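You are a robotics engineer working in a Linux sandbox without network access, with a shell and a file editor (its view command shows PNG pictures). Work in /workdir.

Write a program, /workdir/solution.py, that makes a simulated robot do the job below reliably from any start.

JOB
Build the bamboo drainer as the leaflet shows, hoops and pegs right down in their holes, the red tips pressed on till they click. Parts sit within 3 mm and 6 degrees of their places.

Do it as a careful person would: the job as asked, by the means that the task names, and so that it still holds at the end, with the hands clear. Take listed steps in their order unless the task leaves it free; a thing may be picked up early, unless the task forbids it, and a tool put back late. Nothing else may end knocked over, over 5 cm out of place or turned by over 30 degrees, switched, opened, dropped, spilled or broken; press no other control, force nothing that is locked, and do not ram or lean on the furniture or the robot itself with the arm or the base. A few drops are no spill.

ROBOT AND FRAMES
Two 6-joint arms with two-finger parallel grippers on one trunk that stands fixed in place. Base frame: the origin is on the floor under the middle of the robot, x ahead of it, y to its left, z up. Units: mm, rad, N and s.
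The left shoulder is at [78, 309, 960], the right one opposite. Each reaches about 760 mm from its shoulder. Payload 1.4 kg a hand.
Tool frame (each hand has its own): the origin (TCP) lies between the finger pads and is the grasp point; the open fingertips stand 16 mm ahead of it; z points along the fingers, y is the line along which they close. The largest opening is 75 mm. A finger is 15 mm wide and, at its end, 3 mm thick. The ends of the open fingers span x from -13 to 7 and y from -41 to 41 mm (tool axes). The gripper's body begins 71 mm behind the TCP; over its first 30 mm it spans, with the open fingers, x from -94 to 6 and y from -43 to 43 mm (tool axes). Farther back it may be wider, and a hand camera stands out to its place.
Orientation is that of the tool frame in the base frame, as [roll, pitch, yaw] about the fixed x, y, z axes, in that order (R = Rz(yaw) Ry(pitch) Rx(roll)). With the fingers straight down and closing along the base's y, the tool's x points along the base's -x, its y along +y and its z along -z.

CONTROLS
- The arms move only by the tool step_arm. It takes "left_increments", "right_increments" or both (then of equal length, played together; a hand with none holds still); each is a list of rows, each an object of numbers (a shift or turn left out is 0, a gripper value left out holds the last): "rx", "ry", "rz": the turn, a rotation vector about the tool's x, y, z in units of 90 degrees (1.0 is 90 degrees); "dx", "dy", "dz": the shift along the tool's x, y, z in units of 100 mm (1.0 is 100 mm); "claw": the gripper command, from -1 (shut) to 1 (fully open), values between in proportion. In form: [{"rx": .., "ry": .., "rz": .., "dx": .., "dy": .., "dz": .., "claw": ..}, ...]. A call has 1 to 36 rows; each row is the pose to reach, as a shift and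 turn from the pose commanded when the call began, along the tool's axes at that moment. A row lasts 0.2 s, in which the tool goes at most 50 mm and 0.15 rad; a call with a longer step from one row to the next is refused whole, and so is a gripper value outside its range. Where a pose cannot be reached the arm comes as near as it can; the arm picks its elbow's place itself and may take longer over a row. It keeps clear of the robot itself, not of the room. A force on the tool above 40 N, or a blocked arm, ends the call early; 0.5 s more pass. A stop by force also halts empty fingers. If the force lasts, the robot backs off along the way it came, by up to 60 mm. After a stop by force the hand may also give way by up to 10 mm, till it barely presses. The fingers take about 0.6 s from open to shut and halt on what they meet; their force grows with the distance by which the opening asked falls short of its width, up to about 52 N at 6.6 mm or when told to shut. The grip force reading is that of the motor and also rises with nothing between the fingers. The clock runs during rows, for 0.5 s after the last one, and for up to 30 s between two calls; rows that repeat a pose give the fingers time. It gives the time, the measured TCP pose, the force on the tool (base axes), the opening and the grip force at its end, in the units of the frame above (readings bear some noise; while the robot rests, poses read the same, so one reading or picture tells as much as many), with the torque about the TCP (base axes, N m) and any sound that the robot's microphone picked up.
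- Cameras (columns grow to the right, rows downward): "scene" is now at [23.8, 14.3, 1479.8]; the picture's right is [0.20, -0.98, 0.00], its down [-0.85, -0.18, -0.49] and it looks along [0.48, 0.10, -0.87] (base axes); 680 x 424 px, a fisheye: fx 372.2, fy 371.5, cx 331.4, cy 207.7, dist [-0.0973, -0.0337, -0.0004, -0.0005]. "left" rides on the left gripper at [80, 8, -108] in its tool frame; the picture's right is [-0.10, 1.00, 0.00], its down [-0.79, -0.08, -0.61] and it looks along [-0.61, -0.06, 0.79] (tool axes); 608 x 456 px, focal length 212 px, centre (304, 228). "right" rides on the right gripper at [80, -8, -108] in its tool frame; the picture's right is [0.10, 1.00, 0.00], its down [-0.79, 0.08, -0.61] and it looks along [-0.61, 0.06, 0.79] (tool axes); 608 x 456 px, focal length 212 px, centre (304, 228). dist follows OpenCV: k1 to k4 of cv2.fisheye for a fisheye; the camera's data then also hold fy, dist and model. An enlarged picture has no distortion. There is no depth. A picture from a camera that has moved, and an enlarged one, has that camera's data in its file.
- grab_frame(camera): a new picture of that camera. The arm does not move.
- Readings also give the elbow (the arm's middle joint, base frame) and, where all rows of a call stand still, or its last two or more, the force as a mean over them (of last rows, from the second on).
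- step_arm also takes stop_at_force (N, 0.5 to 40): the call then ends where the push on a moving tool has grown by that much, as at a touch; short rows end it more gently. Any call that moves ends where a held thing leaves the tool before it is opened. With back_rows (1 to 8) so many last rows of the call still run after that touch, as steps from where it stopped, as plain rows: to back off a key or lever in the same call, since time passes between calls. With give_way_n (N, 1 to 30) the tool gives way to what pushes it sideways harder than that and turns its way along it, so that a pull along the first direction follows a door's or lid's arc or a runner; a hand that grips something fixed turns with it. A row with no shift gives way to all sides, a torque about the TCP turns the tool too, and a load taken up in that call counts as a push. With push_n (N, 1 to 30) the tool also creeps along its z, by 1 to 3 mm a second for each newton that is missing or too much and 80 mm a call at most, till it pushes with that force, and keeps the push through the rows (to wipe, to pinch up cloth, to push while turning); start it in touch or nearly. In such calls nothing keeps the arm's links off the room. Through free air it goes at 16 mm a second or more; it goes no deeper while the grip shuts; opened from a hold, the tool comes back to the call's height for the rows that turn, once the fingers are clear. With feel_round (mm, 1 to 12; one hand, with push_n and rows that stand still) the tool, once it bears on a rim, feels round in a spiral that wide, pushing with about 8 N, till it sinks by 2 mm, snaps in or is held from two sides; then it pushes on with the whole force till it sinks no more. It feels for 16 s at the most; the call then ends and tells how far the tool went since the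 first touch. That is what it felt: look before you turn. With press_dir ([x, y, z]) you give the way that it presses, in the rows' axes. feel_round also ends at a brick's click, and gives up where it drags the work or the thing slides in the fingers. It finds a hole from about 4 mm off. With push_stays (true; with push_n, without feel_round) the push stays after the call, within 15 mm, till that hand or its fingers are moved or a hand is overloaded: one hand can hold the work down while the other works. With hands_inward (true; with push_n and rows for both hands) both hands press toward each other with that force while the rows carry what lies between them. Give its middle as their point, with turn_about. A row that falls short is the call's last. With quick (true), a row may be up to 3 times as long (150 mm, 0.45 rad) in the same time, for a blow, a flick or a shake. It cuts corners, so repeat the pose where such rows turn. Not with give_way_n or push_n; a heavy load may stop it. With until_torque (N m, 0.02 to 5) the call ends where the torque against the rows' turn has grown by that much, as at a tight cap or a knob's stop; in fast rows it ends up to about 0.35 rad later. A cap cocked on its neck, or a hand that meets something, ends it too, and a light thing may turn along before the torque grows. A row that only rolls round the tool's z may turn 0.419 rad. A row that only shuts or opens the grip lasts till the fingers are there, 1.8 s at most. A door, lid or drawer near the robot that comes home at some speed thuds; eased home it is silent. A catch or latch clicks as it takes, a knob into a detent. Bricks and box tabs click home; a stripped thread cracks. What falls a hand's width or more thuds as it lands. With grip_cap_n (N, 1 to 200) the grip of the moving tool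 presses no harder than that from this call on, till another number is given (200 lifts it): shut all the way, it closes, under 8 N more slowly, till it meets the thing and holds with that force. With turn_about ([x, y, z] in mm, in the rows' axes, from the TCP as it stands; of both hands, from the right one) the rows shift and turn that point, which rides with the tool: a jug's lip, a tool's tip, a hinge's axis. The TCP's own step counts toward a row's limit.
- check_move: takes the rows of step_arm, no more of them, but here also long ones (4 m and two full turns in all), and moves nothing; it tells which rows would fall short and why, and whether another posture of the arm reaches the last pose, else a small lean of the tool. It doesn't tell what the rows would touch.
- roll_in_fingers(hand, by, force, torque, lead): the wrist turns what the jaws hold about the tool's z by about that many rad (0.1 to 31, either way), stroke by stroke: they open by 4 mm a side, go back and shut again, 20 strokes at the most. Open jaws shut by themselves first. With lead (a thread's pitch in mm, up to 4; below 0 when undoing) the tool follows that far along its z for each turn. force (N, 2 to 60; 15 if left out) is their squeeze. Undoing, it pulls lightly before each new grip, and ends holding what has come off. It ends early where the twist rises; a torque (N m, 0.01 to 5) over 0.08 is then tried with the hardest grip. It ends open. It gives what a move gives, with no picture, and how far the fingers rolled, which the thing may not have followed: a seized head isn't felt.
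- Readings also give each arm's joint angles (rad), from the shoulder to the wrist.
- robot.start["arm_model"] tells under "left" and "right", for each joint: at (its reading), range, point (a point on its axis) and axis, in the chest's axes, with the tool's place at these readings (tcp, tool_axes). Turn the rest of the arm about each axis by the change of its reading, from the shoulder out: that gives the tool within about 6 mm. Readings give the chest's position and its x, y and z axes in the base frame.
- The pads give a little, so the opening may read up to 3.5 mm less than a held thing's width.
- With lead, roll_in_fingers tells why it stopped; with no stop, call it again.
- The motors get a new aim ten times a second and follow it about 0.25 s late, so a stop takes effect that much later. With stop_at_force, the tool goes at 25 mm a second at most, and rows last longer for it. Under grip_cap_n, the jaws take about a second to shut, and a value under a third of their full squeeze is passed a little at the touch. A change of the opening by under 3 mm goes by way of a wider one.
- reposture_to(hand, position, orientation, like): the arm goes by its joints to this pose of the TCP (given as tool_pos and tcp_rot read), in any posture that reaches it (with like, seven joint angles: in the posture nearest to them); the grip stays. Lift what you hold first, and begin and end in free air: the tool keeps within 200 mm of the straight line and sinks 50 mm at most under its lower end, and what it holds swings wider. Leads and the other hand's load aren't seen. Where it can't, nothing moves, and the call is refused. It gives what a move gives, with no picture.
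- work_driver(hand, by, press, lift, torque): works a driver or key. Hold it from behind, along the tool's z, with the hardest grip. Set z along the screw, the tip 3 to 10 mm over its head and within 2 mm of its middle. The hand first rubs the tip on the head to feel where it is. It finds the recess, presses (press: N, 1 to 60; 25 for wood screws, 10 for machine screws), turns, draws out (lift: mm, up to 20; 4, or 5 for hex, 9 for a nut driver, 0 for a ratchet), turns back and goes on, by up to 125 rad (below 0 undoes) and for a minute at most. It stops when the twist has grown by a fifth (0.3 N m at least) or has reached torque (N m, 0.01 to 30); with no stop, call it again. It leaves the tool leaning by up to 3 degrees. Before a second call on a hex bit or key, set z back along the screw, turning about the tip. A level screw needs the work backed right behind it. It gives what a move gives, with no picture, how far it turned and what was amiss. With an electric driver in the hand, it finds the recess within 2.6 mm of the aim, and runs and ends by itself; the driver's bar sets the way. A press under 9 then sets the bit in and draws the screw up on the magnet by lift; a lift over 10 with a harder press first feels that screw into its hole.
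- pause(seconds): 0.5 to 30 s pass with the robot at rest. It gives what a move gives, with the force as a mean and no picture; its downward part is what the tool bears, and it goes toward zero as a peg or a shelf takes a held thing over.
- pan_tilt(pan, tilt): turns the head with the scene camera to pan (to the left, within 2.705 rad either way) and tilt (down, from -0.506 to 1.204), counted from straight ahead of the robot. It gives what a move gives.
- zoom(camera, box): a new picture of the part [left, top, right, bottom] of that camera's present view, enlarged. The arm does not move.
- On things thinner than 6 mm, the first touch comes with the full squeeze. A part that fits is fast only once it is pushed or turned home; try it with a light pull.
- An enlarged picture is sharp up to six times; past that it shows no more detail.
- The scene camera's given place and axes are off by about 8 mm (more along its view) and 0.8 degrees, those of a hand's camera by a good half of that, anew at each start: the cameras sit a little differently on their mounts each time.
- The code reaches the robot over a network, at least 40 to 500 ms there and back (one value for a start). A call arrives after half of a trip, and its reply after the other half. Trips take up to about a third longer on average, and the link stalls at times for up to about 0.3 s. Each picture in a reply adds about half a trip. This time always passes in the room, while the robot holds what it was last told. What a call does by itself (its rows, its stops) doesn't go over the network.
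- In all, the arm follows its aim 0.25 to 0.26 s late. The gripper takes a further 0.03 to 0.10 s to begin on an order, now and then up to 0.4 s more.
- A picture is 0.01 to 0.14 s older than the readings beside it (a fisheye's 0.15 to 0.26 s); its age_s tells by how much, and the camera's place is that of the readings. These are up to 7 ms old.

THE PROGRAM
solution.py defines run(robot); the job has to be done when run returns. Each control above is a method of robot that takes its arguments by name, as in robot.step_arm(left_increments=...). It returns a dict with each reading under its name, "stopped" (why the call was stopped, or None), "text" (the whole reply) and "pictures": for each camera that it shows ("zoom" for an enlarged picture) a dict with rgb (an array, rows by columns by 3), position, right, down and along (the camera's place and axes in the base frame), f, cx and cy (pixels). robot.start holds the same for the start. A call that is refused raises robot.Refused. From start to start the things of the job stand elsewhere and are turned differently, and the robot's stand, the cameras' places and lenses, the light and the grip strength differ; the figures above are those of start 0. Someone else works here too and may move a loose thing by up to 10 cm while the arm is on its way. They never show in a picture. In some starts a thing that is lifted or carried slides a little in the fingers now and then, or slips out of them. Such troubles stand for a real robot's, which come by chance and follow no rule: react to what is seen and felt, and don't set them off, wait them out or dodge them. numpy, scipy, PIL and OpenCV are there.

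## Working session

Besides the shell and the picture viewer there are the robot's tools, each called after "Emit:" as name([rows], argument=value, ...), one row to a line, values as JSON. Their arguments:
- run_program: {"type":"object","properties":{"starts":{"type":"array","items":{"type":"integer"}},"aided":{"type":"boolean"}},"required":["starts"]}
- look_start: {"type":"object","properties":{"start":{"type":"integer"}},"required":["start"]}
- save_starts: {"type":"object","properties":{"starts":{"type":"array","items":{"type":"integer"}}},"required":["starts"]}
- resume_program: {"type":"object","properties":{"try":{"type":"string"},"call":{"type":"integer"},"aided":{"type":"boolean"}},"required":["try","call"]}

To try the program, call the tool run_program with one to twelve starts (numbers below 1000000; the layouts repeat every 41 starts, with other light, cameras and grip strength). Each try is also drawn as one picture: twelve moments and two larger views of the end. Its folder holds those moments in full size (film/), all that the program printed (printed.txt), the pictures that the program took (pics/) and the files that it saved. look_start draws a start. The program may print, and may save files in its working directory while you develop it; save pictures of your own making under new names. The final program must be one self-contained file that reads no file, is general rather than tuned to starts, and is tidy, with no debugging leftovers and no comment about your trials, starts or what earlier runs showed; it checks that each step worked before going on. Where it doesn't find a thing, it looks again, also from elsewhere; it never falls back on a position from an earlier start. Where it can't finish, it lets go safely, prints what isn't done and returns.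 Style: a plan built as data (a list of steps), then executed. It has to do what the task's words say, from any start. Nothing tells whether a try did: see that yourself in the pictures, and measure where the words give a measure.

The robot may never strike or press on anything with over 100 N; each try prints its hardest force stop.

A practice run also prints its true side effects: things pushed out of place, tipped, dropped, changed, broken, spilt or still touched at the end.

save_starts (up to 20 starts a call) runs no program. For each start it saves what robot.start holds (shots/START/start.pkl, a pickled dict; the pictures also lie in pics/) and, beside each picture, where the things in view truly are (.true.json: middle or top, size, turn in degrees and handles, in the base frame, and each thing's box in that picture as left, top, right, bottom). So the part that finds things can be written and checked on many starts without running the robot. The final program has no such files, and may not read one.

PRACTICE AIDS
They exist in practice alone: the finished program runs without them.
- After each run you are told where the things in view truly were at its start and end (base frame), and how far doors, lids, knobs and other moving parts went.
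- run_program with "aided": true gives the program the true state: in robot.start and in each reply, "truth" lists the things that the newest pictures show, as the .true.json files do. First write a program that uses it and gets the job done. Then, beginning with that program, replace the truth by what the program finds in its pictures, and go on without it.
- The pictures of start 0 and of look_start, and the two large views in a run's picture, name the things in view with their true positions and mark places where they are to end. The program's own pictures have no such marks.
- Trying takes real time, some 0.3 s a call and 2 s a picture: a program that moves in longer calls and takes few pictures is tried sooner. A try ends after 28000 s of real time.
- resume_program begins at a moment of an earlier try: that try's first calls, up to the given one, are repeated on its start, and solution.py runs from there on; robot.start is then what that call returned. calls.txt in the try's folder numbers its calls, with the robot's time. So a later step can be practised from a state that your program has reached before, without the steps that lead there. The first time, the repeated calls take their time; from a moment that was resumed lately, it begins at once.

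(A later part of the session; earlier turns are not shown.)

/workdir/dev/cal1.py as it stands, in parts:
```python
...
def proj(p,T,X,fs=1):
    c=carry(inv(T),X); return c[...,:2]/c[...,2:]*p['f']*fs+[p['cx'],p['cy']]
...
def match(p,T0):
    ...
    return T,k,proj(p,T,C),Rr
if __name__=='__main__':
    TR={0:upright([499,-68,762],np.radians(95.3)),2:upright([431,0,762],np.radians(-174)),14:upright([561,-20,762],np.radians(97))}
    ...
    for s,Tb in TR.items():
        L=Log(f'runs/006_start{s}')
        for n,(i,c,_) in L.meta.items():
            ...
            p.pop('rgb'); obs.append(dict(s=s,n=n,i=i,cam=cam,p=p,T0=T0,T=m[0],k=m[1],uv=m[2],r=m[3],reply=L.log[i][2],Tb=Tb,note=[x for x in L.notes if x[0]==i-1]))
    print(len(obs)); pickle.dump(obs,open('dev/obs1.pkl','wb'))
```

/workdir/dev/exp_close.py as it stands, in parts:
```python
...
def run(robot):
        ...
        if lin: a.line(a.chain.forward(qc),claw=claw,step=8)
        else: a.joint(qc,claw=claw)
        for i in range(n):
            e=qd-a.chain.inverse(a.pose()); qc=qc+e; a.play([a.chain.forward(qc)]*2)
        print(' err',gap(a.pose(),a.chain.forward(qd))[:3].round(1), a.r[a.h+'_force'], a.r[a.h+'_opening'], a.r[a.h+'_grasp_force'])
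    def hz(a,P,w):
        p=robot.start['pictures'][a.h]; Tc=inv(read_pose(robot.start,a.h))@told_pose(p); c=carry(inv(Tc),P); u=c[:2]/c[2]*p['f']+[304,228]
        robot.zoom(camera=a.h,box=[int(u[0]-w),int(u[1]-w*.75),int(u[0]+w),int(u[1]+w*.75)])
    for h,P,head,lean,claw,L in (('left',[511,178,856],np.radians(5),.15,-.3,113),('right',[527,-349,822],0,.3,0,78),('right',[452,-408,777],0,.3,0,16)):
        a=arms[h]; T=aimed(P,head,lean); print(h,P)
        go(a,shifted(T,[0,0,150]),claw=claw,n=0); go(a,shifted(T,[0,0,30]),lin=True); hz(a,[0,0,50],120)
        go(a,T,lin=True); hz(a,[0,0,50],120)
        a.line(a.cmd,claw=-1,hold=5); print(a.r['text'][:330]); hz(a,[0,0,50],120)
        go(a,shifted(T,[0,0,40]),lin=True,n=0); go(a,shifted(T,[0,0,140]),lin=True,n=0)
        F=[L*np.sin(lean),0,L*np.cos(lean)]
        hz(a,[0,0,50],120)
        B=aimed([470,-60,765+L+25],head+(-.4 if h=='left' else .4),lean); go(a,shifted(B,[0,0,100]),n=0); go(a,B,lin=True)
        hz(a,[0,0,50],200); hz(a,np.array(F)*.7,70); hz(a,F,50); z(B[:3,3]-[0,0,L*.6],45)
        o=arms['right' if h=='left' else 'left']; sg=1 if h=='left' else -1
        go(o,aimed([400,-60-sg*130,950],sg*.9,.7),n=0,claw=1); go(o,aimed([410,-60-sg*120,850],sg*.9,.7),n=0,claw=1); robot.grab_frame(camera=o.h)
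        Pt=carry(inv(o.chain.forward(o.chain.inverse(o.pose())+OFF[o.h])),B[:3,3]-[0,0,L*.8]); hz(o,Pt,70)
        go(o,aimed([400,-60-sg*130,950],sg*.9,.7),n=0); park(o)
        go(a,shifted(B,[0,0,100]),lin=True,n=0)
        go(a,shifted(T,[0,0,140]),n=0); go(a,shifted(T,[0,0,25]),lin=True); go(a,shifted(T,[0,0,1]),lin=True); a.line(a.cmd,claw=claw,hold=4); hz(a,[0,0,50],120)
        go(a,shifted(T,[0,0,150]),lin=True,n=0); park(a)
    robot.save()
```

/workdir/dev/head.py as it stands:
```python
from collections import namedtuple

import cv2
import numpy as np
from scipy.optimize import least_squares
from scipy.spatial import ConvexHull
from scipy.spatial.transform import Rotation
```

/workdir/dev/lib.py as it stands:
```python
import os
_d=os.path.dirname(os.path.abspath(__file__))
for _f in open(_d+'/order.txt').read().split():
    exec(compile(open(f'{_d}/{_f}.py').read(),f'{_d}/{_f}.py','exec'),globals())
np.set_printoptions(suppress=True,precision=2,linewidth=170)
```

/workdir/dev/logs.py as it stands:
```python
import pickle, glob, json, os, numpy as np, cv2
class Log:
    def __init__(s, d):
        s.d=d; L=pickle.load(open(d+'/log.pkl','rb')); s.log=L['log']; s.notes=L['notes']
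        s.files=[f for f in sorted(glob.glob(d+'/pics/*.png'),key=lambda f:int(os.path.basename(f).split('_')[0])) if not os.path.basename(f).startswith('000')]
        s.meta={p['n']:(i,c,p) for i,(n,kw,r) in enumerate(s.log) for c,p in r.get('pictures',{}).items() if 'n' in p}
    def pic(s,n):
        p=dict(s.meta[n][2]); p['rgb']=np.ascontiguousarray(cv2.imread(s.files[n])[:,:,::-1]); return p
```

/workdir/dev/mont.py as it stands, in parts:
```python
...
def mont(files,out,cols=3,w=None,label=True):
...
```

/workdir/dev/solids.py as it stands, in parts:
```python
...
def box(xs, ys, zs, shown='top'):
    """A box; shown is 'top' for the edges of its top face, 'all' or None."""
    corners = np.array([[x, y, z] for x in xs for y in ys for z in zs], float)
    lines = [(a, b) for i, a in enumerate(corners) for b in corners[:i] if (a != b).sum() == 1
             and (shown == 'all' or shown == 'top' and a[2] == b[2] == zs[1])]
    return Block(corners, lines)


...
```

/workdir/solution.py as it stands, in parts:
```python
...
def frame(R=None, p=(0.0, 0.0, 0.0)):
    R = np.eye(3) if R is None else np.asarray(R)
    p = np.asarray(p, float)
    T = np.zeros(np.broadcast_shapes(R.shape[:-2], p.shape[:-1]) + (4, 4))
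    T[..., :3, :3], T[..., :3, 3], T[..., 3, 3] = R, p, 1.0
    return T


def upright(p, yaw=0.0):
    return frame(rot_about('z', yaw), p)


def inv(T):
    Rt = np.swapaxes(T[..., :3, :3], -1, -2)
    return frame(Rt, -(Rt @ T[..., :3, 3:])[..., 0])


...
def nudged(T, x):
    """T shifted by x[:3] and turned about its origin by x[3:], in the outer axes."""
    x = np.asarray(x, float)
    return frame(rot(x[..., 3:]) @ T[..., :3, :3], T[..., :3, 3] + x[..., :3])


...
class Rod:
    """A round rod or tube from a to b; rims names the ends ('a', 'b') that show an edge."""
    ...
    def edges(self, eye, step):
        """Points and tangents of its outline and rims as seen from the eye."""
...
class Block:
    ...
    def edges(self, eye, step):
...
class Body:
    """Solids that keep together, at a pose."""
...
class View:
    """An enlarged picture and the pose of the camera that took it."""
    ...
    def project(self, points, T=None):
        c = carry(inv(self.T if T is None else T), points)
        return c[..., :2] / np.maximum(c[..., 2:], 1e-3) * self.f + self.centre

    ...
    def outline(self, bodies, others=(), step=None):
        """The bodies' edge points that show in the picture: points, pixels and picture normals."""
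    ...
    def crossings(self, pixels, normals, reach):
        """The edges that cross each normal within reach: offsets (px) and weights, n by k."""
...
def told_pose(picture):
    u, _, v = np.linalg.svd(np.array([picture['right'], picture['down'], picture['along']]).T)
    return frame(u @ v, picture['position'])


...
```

```bash
cd /workdir && cat > dev/dry.py <<'EOF'
import sys, pickle, runpy, os, numpy as np
from scipy.spatial.transform import Rotation as R
class Dry:
    class Refused(Exception): pass
    def __init__(s,n):
        s.start=pickle.load(open(f'/workdir/shots/{n}/start.pkl','rb')); s.r=dict(s.start); s.r['pictures']={}
    def step_arm(s,**kw):
        s.r=dict(s.r)
        for h in ('left','right'):
            rows=kw.get(h+'_increments')
            if rows:
                assert len(rows)<=36; row=rows[-1]; Q=R.from_euler('xyz',s.r[h+'_tcp_rot'])
                s.r[h+'_tool_pos']=list(s.r[h+'_tool_pos']+Q.apply([row.get(k,0)*100 for k in ('dx','dy','dz')]))
                s.r[h+'_tcp_rot']=list((Q*R.from_rotvec([row.get(k,0)*np.pi/2 for k in ('rx','ry','rz')])).as_euler('xyz'))
        return s.r
    def pan_tilt(s,**kw): return s.r
    pause=pan_tilt
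    def grab_frame(s,camera): return {'pictures':{camera:dict(s.start['pictures'][camera])}}
    def zoom(s,camera,box):
        W,H=(680,424) if camera=='scene' else (608,456)
        if box[0]<0 or box[1]<0 or box[2]>W or box[3]>H: print('BOX',camera,box)
        return {'pictures':{'zoom':dict(s.start['pictures'][camera])}}
os.chdir('/tmp'); runpy.run_path('/workdir/solution.py')['run'](Dry(int(sys.argv[1])))
EOF
sed -i "s/np.radians(5),.15,-.3,113/np.radians(5),.3,-.3,113/; s/\[527,-349,822\],0,.3/[527,-349,822],0,.42/; s/\[452,-408,777\],0,.3/[452,-408,776],0,.2/; s/B=aimed(\[470,-60,765+L+25\]/B=aimed([420,-10 if h=='left' else -60,765+L+25]/; s/\[400,-60-sg\*130,950\]/[360,B[1,3]-sg*130,950]/g; s/\[410,-60-sg\*120,850\]/[370,B[1,3]-sg*120,850]/" dev/exp_close.py
cat dev/head.py dev/core.py dev/solids.py dev/vision.py dev/rec.py dev/mini.py dev/exp_close.py > solution.py; python3 dev/dry.py 0 2>&1 | grep -v -e '^ err' -e '^left_' -e '^right_' | tail
```

```text
left [511, 178, 856]
time: 0.0

right [527, -349, 822]
time: 0.0

right [452, -408, 776]
time: 0.0
```

Emit:
run_program(starts=[0])

```text
start 0: the program ran to its end; ended at 198 s after 142 calls; force stops 1, the hardest at 40 N; side effects: none; picture: runs/010_start0/film.png
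truly, at the start (base frame, mm): drainer base middle [499.0, -68.0, 758.0], turned 95.0 degrees; tall plate hoop middle [504.0, 266.0, 801.0], turned -85.0 degrees; tall plate hoop middle [511.0, 178.0, 801.0], turned -85.0 degrees; low plate hoop middle [500.0, 310.0, 783.0], turned -85.0 degrees; low plate hoop middle [507.0, 222.0, 783.0], turned -85.0 degrees; cutlery cup middle [636.0, 300.0, 805.0], turned -85.0 degrees; cup divider middle [674.0, 231.0, 815.0], turned 85.0 degrees; long cup peg middle [591.0, -359.0, 810.0], turned -99.0 degrees; long cup peg middle [581.0, -428.0, 810.0], turned -99.0 degrees; short cup peg middle [527.0, -349.0, 790.0], turned -99.0 degrees; short cup peg middle [517.0, -418.0, 790.0], turned -99.0 degrees; peg tip middle [463.0, -339.0, 770.0], turned 81.0 degrees; peg tip middle [452.0, -408.0, 770.0], turned 81.0 degrees; peg tip middle [405.0, -299.0, 770.0], turned -86.0 degrees; peg tip middle [377.0, -402.0, 770.0], turned 131.0 degrees; peg packing middle [502.0, -381.0, 750.0], turned -99.0 degrees
truly, at the end (base frame, mm): drainer base middle [499.0, -68.0, 758.0], turned 95.0 degrees; tall plate hoop middle [503.0, 266.0, 801.0], turned -85.0 degrees; tall plate hoop middle [517.0, 133.0, 772.0], turned -101.0 degrees; low plate hoop middle [500.0, 310.0, 783.0], turned -85.0 degrees; low plate hoop middle [507.0, 222.0, 783.0], turned -85.0 degrees; cutlery cup middle [636.0, 301.0, 805.0], turned -85.0 degrees; cup divider middle [674.0, 232.0, 815.0], turned 86.0 degrees; long cup peg middle [584.0, -345.0, 810.0], turned -98.0 degrees; long cup peg middle [574.0, -414.0, 810.0], turned -98.0 degrees; short cup peg middle [520.0, -336.0, 790.0], turned -110.0 degrees; short cup peg middle [522.0, -403.0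, 806.0], turned -94.0 degrees; peg tip middle [455.0, -325.0, 770.0], turned 81.0 degrees; peg tip middle [440.0, -399.0, 770.0], turned 76.0 degrees; peg tip middle [398.0, -285.0, 770.0], turned -86.0 degrees; peg tip middle [370.0, -388.0, 770.0], turned 132.0 degrees; peg packing middle [495.0, -367.0, 750.0], turned -99.0 degrees
, 3.4] 4.9 52.4
 err [-1.1 -0.1 -0.9] [3.6, -2.3, -0.8] 4.9 51.9
 err [ -2.2   2.2 -11.5] [-4.8, -0.3, 14.7] 4.9 52.2
 err [-0.1 -0.5 -4.6] [-9.2, 1.9, -5.7] 26.1 0.1
right [527, -349, 822]
 err [ 3.9  0.3 -1.9] [-7.5, 0.3, -2.5] 38.2 0.1
 err [ 0.8 -1.3  2. ] [-3.6, 0.0, -0.6] 38.2 0.1
 err [-0.3 -0.1  0.1] [0.1, -0.8, 0.6] 38.2 0.1
time: 88.2
left_tool_pos: [283.4, 437.1, 1065.4]
left_tcp_rot: [3.14, 0.287, -2.59]
left_force: [1.6, 0.3, 1.9]
left_mean force: [1.68, 0.67, 1.51]
left_ft_torque: [0.02, 0.06, -0.01]
left_opening: 26.1
left_grasp_force: 0.1
left_joint angles: [-0.548, -0.08, 0.0, 1.546, 1.389, 1.574, 0.003]
left_elbow: [57.4, 299.6, 1222.4]
rig
 err [ 3.1  0.8 11.6] [0.6, -0.1, -2.3] 0.0 40.2
 err [-1.9  1.   6.4] [-0.9, -0.1, -1.2] 0.0 40.0
 err [1.5 1.4 5.5] [3.9, 3.0, 1.4] 0.0 40.0
 err [-0.6  0.4  2.2] [-0.4, -0.1, -0.4] 0.0 40.2
 err [-0.5 -1.2 -4.5] [-0.1, -0.1, 1.4] 75.2 0.1
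 err [-2.2  1.1 -7.1] [-1.2, 2.1, 2.3] 75.2 0.1
 err [-0.1  1.6  8.4] [-1.7, 0.2, -2.2] 75.2 0.0
 err [ 0.1  0.5 10. ] [1.1, -0.4, -2.4] 0.0 40.0
 err [ 1.6 -1.2 -4.3] [-7.4, 0.9, -2.8] 0.0 40.0
 err [ 0.4 -0.5  2.1] [1.0, -0.2, -0.5] 0.0 39.7
 err [ 0.9 -0.5  2.1] [-4.0, -0.9, 0.2] 0.0 40.5
 err [ 0.5 -0.9  9.8] [-0.6, 0.0, -2.0] 38.0 0.1
right [452, -408, 776]
 err [ 3.6  0.6 -1.7] [-5.0, 1.1, -1.9] 38.0 0.0
 err [ 0.3 -0.2  1.8] [0.2, 0.3, -0.1] 38.0 0.0
 err [ 1.3 -0.2  0.3] [-3.3, 0.8, 2.0] 38.0 0.1
time: 152.3
left_tool_pos: [286.8, 436.3, 1061.5]
left_tcp_rot: [-3.131, 0.295, -2.599]
left_force: [0.7, 0.0, -0.8]
left_mean force: [0.8, 0.39, -0.18]
left_ft_torque: [0.02, -0.04, -0.07]
left_opening: 75.2
left_grasp_force: 0.0
left_joint angles: [-0.546, -0.084, 0.0, 1.567, 1.361, 1.559, -0.005]
left_elbow: [58.5, 295.7, 122
 err [ 5.  -0.4 10. ] [-0.1, 0.3, -2.1] 6.5 52.4
 err [ 1.8  0.4 10. ] [2.2, -1.0, -2.0] 6.5 52.7
 err [-1.6 -1.3 -3.4] [-0.6, -1.3, -0.4] 6.4 52.0
 err [1.4 0.6 2.8] [-2.9, -2.4, 0.2] 6.4 51.8
 err [ 0.5 -4.  -2.3] [1.3, 0.7, 0.8] 75.2 0.1
 err [-4.3  0.7 -7.4] [0.3, 1.1, 3.1] 75.2 0.1
 err [-0.9 -1.8  6.2] [-1.2, -0.4, -2.6] 75.2 0.0
 err [ 1.3  1.6 10.9] [-0.5, -0.1, -2.0] 6.4 51.9
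 err [0.9 3.9 6. ] [4.5, -0.8, 0.8] 6.1 51.6
 err [-1.2 -0.2  0.8] [-3.8, 0.2, 1.4] 6.1 51.9
 err [ -5.6   1.7 -10.1] [-3.5, 0.4, 18.0] 6.0 52.1
STOP stopped in row 2 (right hand): the force on the tool passed its limit at 40 N (the readings are from after the stop); the commanded pose is now the measured one
 err [ -2.    1.4 149.2] [-0.3, 0.3, 2.2] 37.1 0.2
```

```bash
cd /workdir && python3 - <<'EOF'
import sys; sys.path.insert(0,'dev')
from logs import *; from mont import mont
L=Log('runs/010_start0'); print(len(L.files)); mont([L.files[i] for i in (2,4,5,7,8,9,10,11, 13,14,15,16, 24,25,26,27)],'pics/m.png',4,500)
EOF
```

```text
35
```

View /workdir/pics/m.png

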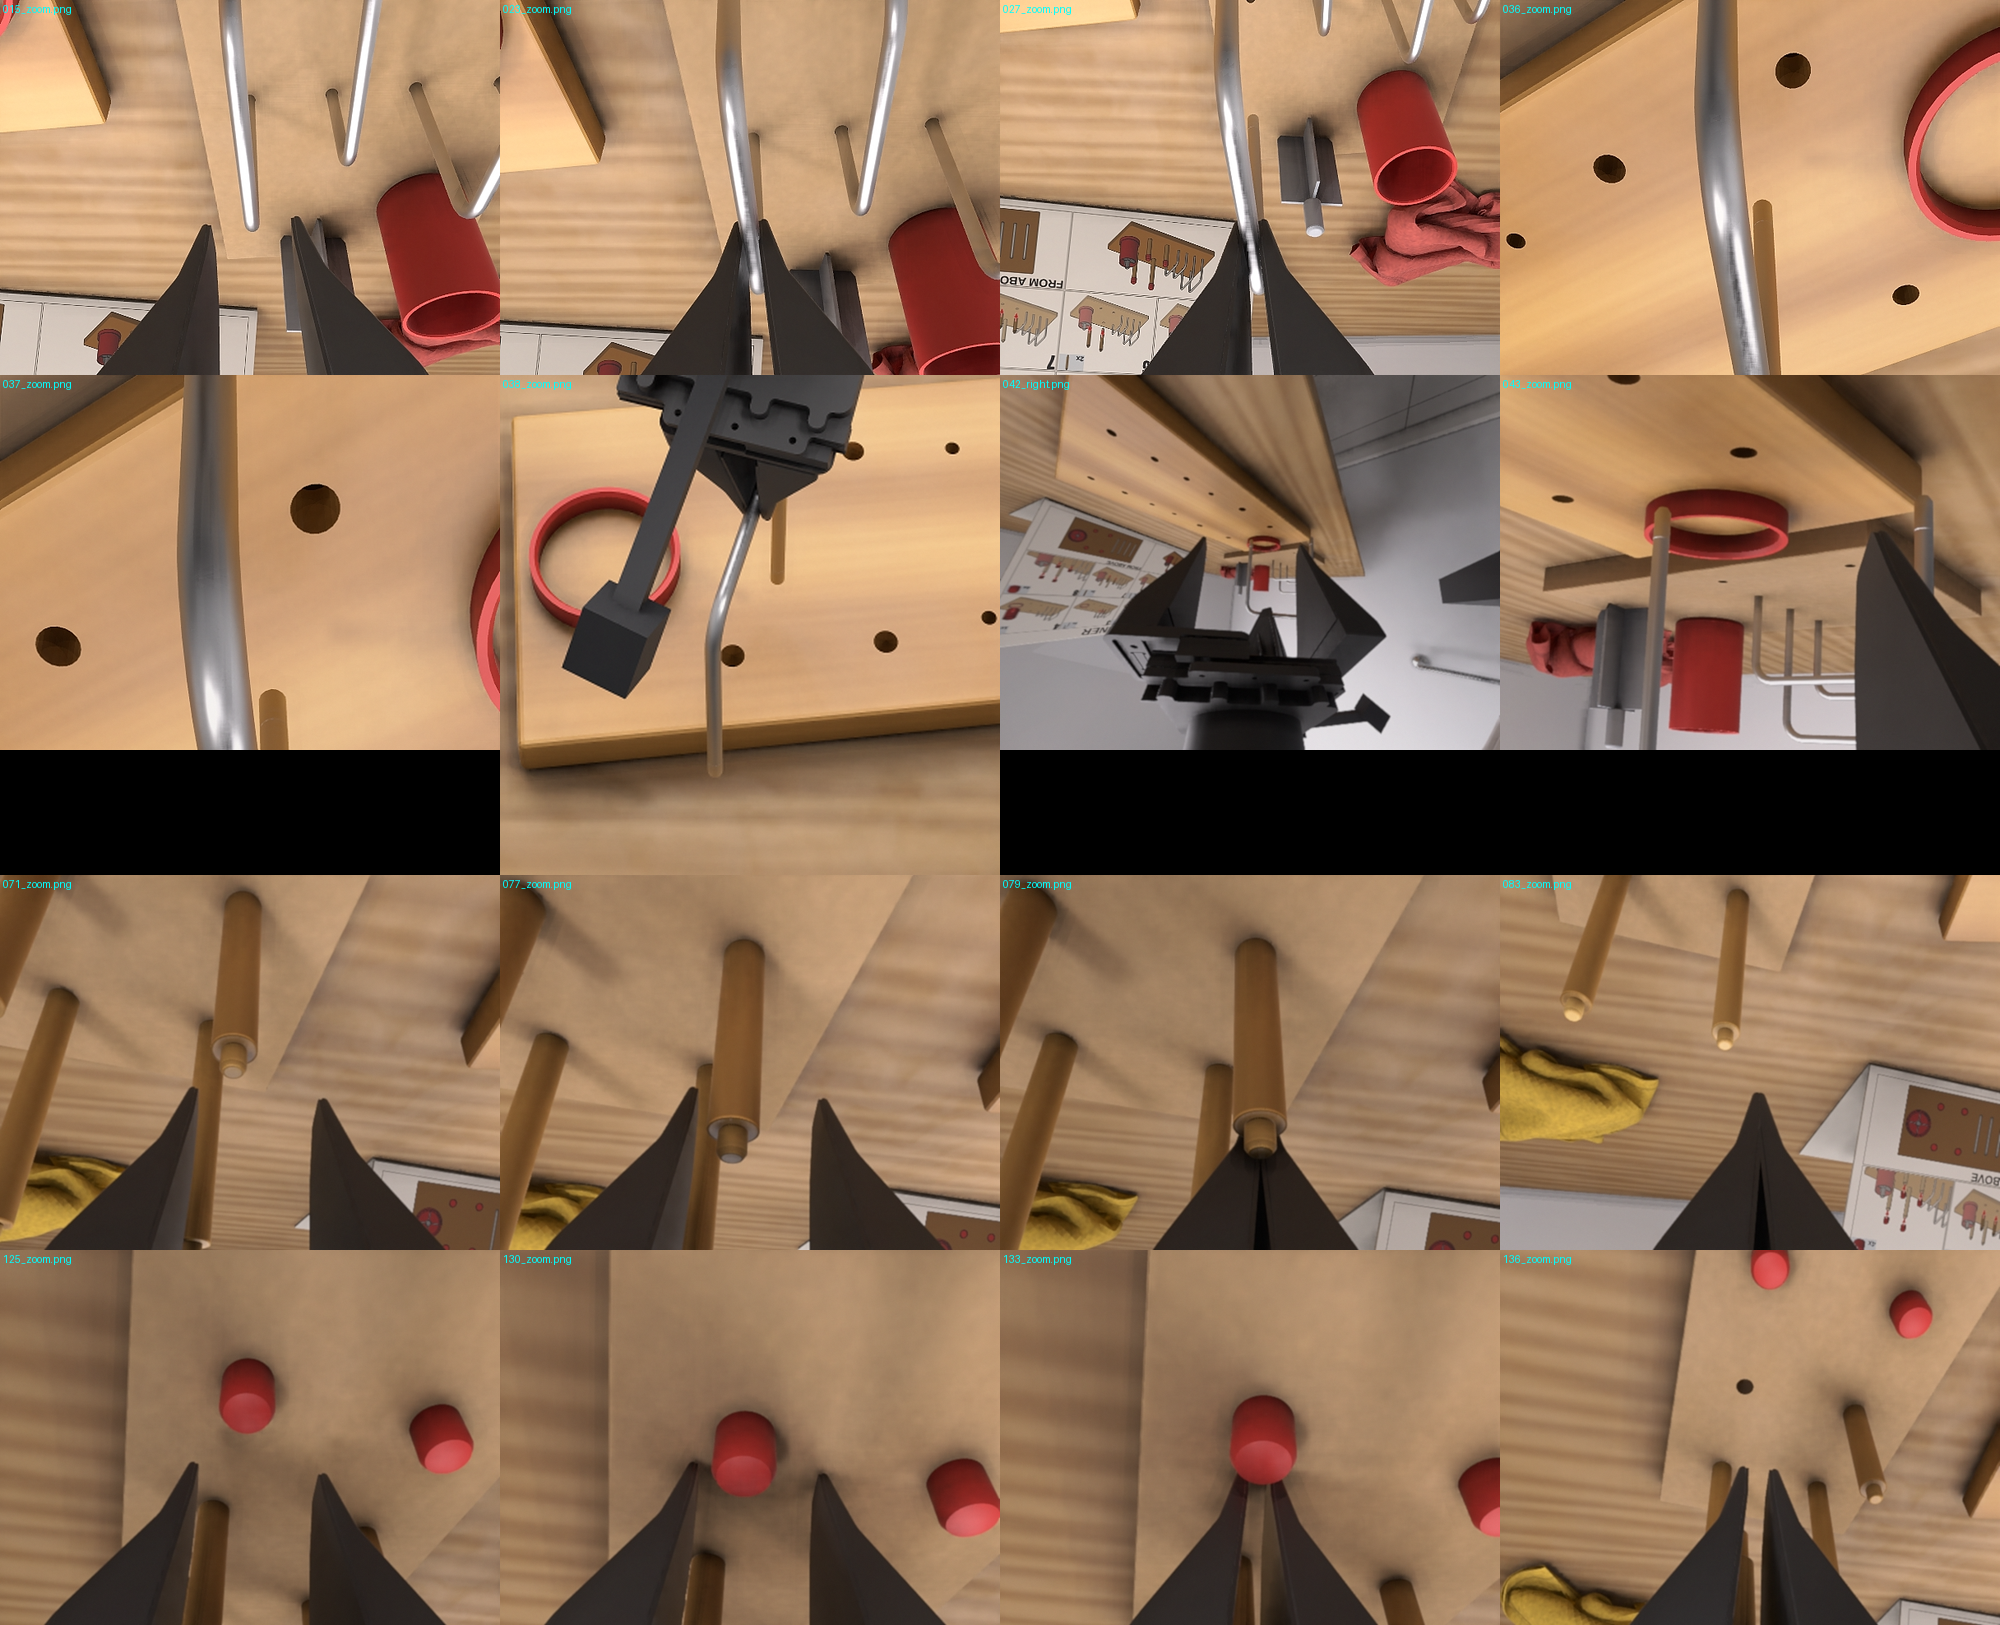

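```bash
cd /workdir && python3 - <<'EOF'
import sys; sys.path.insert(0,'dev')
from logs import *; from mont import mont
L=Log('runs/010_start0')
def crop(n,x,y,w): return cv2.resize(L.pic(n)['rgb'][y:y+w,x:x+w],(500,500),interpolation=cv2.INTER_CUBIC)
mont([L.files[31],L.files[32],L.files[33],crop(11,140,140,110),crop(11,460,125,110),crop(8,330,100,110),crop(14,220,260,130),crop(25,230,180,140)],'pics/m.png',4,500)
EOF
```

```text
(no output)
```

View /workdir/pics/m.png

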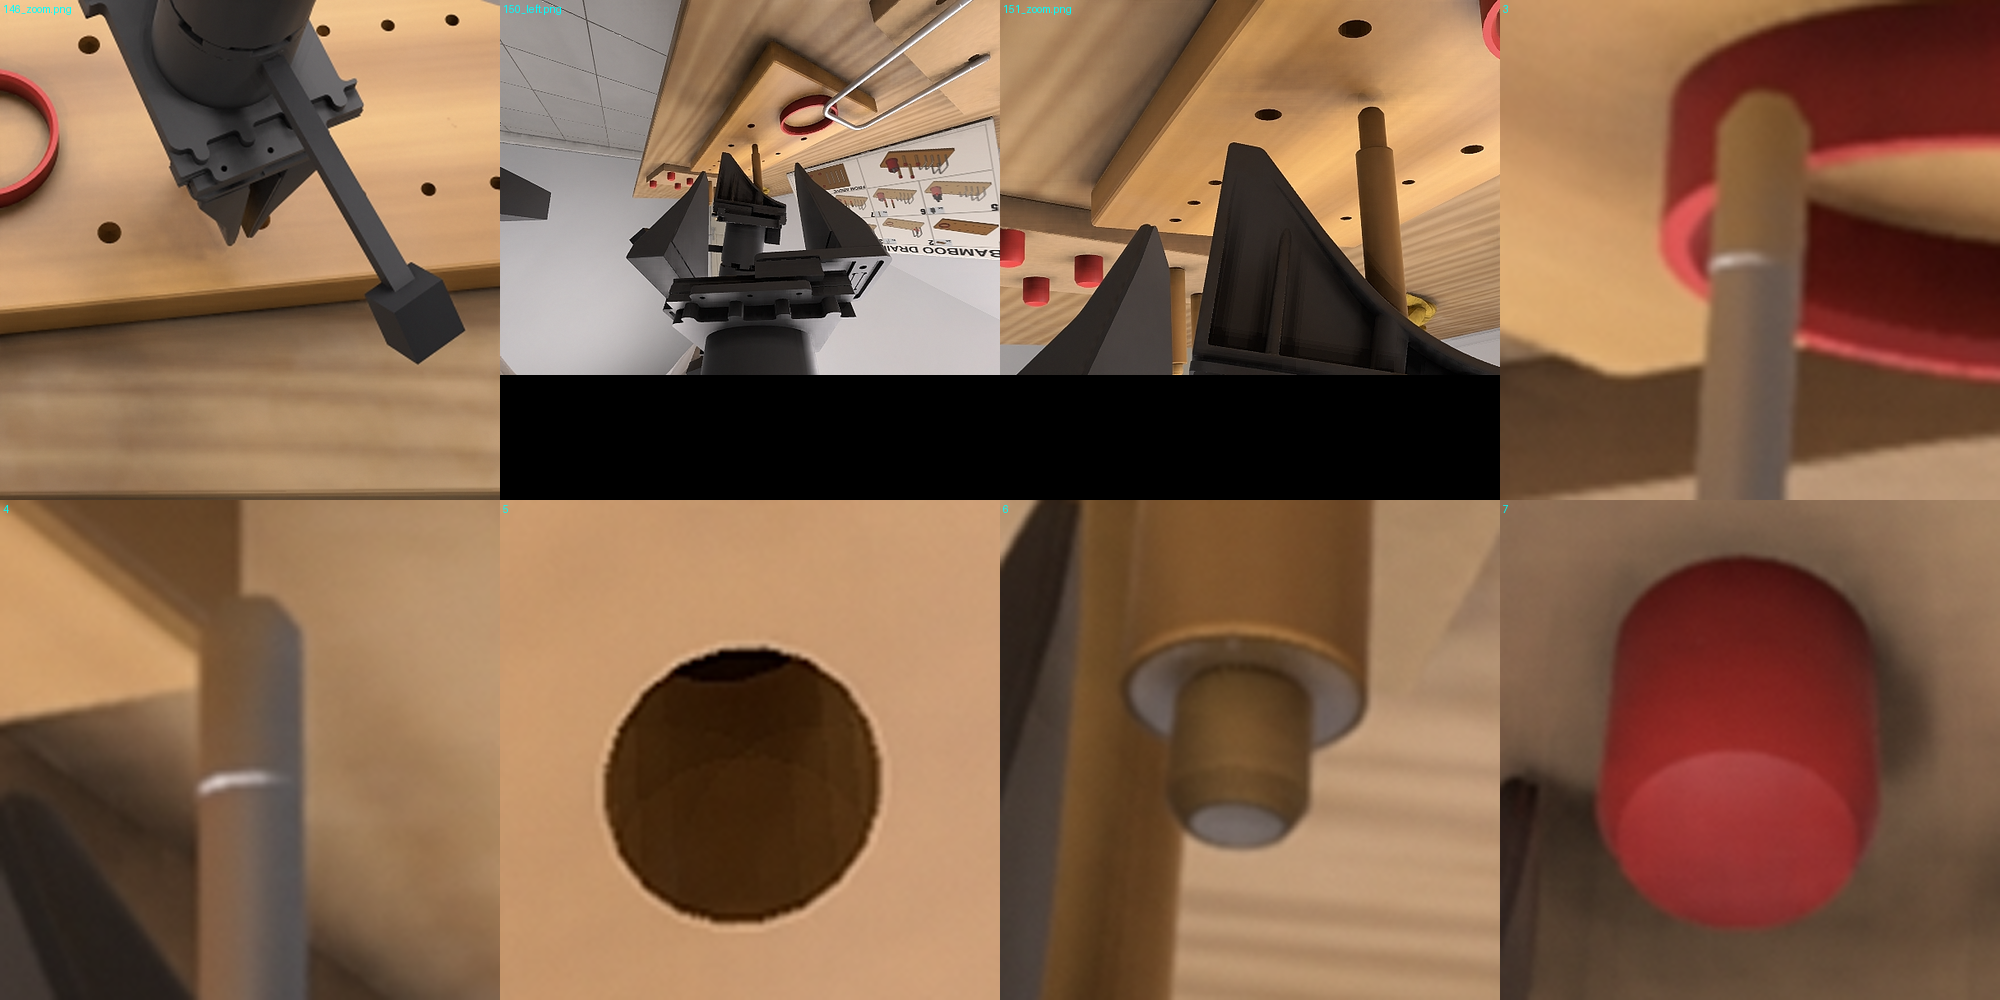

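```bash
cd /workdir
cat > dev/geo2.py <<'EOF'
import sys; sys.path.insert(0,'dev')
from lib import *; from logs import *; from mont import mont
import cal1
HOLES=cal1.HOLES; HOLES[:]=[[x,y,0] for x in (-140.9,-108.3,-75.7,-43.1) for y in (45.9,-45.9)]+[[4.85,53.05,0],[73.15,53.05,0],[4.85,-48.9,0],[73.15,-48.9,0]]
def draw(view,bodies,others=(),s=1,im=None,col=(0,255,0)):
    if im is None: im=cv2.resize(view.rgb,None,fx=s,fy=s,interpolation=cv2.INTER_CUBIC)
    _,px,_=view.outline(bodies,others)
    for u in px*s: cv2.circle(im,(int(u[0]),int(u[1])),0 if s==1 else 1,col,-1)
    return im
def shapefit(make,x0,views,names,others=(),reaches=(10,6,4,3,3),sig=None):
    """make(x)->bodies"""
    x=np.array(x0,float); x00=x.copy()
    for reach in reaches:
        Js=[];O=[];W=[]
        for v in views:
            eye=v.T[:3,3]; B=make(x); step=4*np.linalg.norm(B[0].T[:3,3]-eye)/v.f
            P,px,n=v.outline(B,others,step=step)
            if not len(P): continue
            from scipy.spatial import cKDTree
            J=[]
            for k in range(len(x)):
                y=x.copy(); y[k]+=0.02; Q,t=map(np.vstack,zip(*[b.edges(eye,step) for b in make(y)])); _,i=cKDTree(Q).query(P)
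                Qi=Q[i]+t[i]*((P-Q[i])*t[i]).sum(1)[:,None]; J.append(np.clip(((v.project(Qi)-px)*n).sum(1)/0.02,-30,30))
            o,w=v.crossings(px,n,reach); m=w*np.exp(-.5*(o/(reach/2.))**2); c=m.argmax(1); r=np.arange(len(c))
            Js.append(np.array(J).T); O.append(o[r,c]); W.append(m[r,c])
        J=np.vstack(Js);O=np.concatenate(O);W=np.concatenate(W); H=(J.T*W)@J+np.eye(len(x))*.3
        x=x+np.linalg.solve(H,(W*O)@J-.3*(x-x00))
    print({k:round(float(a),2) for k,a in zip(names.split(),x)},'rms',np.sqrt((W*O**2).sum()/W.sum()).round(2),'sup',W.mean().round(2))
    return x
def hoop(h,c=14,r=3):
    a=np.linspace(0,np.pi/2,6); half=[(45.9,2.5)]+[(45.9-c+c*np.cos(t),h-r-c+c*np.sin(t)) for t in a]
    pts=[[0,y,z] for y,z in half]+[[0,-y,z] for y,z in half[::-1]]
    return [Rod(p,q,r) for p,q in zip(pts,pts[1:])]
def Z(z0,z1,r,**k): return Rod([0,0,z0],[0,0,z1],r,**k)
if __name__=='__main__':
    obs=pickle.load(open('dev/obs1.pkl','rb')); LG={s:Log(f'runs/006_start{s}') for s in (0,2,14)}
    V=[]
    for o in obs:
        if len(o['k'])<9: continue
        s=least_squares(lambda x:(cal1.proj(o['p'],nudged(o['T'],x),HOLES[o['k']])-o['uv']).ravel(),np.zeros(6),method='lm')
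        if s.fun.std()<.12: V.append((o['s'],o['cam'],View(LG[o['s']].pic(o['n']),nudged(o['T'],s.x))))
    print(len(V)); I=np.eye(4)
    vs=[v for s,c,v in V if c!='scene'][::2]
    board=Body([box((-165,165),(-85,85),(-22,0))],I)
    shapefit(lambda x:[Body([Z(0,x[2],x[3],bore=x[4],rims='ab')],frame(None,[x[0],x[1],0]))],[123.5,0,15,33.5,30],vs,'x y h ro ri',[board])
    shapefit(lambda x:[Body([box(x[:2],x[2:4],(-x[4],0),'all')],I)],[-165,165,-85,85,22],vs,'x0 x1 y0 y1 t')
    shapefit(lambda x:[Body([Rod(h-[0,0,.01],h,x[int(k>=8)],rims='b') for k,h in enumerate(HOLES)],I)],[3.3,5.2],vs,'r1 r2')
    L=Log('runs/007_start0'); Tb=upright([499,-68,762],np.radians(95.3)); p=L.pic(1); C=Tb@cal1.match(p,inv(Tb)@told_pose(p))[0]
    S=[View(L.pic(n),C) for n in (2,3,4,5)]
    H0=[View(LG[0].pic(o['n']),Tb@o['T']) for o in obs if o['s']==0 and len(o['k'])>=9 and o['cam']!='scene']
    P1=Body([box((-95,95),(-130,130),(0,20))],upright([565,249,740],np.radians(-85))); P2=Body([box((-75,75),(-130,130),(0,20))],upright([502,-381,740],np.radians(-99)))
    out=[]
    def go(make,x0,names,pack,view):
        x=shapefit(make,x0,S+H0,names,[pack]); return make(x)
    B=[]
    for c,h in (([511,178],116),([507,222],81),([504,266],116)):
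        B+=go(lambda x:[Body(hoop(x[3],x[4],x[5]),upright([x[0],x[1],743],np.radians(x[2])))],c+[-85,h,14,3],'x y yaw h c r',P1,0)
    B+=go(lambda x:[Body([Z(0,x[2],x[3],bore=x[4],rims='ab')],upright([x[0],x[1],760]))],[636,300,90,29,26.5],'x y h ro ri',P1,1)
    B+=go(lambda x:[Body([box((-x[3],x[3]),(-x[4],x[4]),(0,x[5]),'all'),box((-x[4],x[4]),(-x[3],x[3]),(0,x[5]),'all'),Z(x[5],x[6],x[7],rims='ab')],upright([x[0],x[1],760],np.radians(x[2])))],[674,231,85,25,1.2,80,110,6.5],'x y yaw w t hb h r',P1,1)
    for c,h in (([527,-349],93),([517,-418],93),([591,-359],133)):
        B+=go(lambda x:[Body([Z(16,x[2],x[3],rims='ab'),Z(x[2],x[4]-2,x[5]),Z(x[4]-2,x[4],x[5],radius_b=x[6],rims='b')],upright([x[0],x[1],744]))],c+[h-8,7,h,4,2.8],'x y hs r h rn rt',P2,2)
    for c in ([463,-339],[452,-408],[405,-299]):
        B+=go(lambda x:[Body([Z(0,x[2],x[3],rims='a'),Z(x[2],x[4],x[3],radius_b=x[5],rims='b')],upright([x[0],x[1],760]))],c+[15,9,19.5,7.3],'x y hs r h rt',P2,3)
    mont([draw(v,B+[P1,P2]) for v in S[:3]],'pics/m.png',3)
EOF
python3 dev/geo2.py 2>&1 | grep -v Warn
```

```text
Traceback (most recent call last):
  File "/workdir/dev/geo2.py", line 3, in <module>
    import cal1
  File "/workdir/dev/cal1.py", line 2, in <module>
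    from core import *; from logs import *
    ^^^^^^^^^^^^^^^^^^
  File "/workdir/dev/core.py", line 2, in <module>
    UP = np.array([0.0, 0.0, 1.0])
         ^^
NameError: name 'np' is not defined
```

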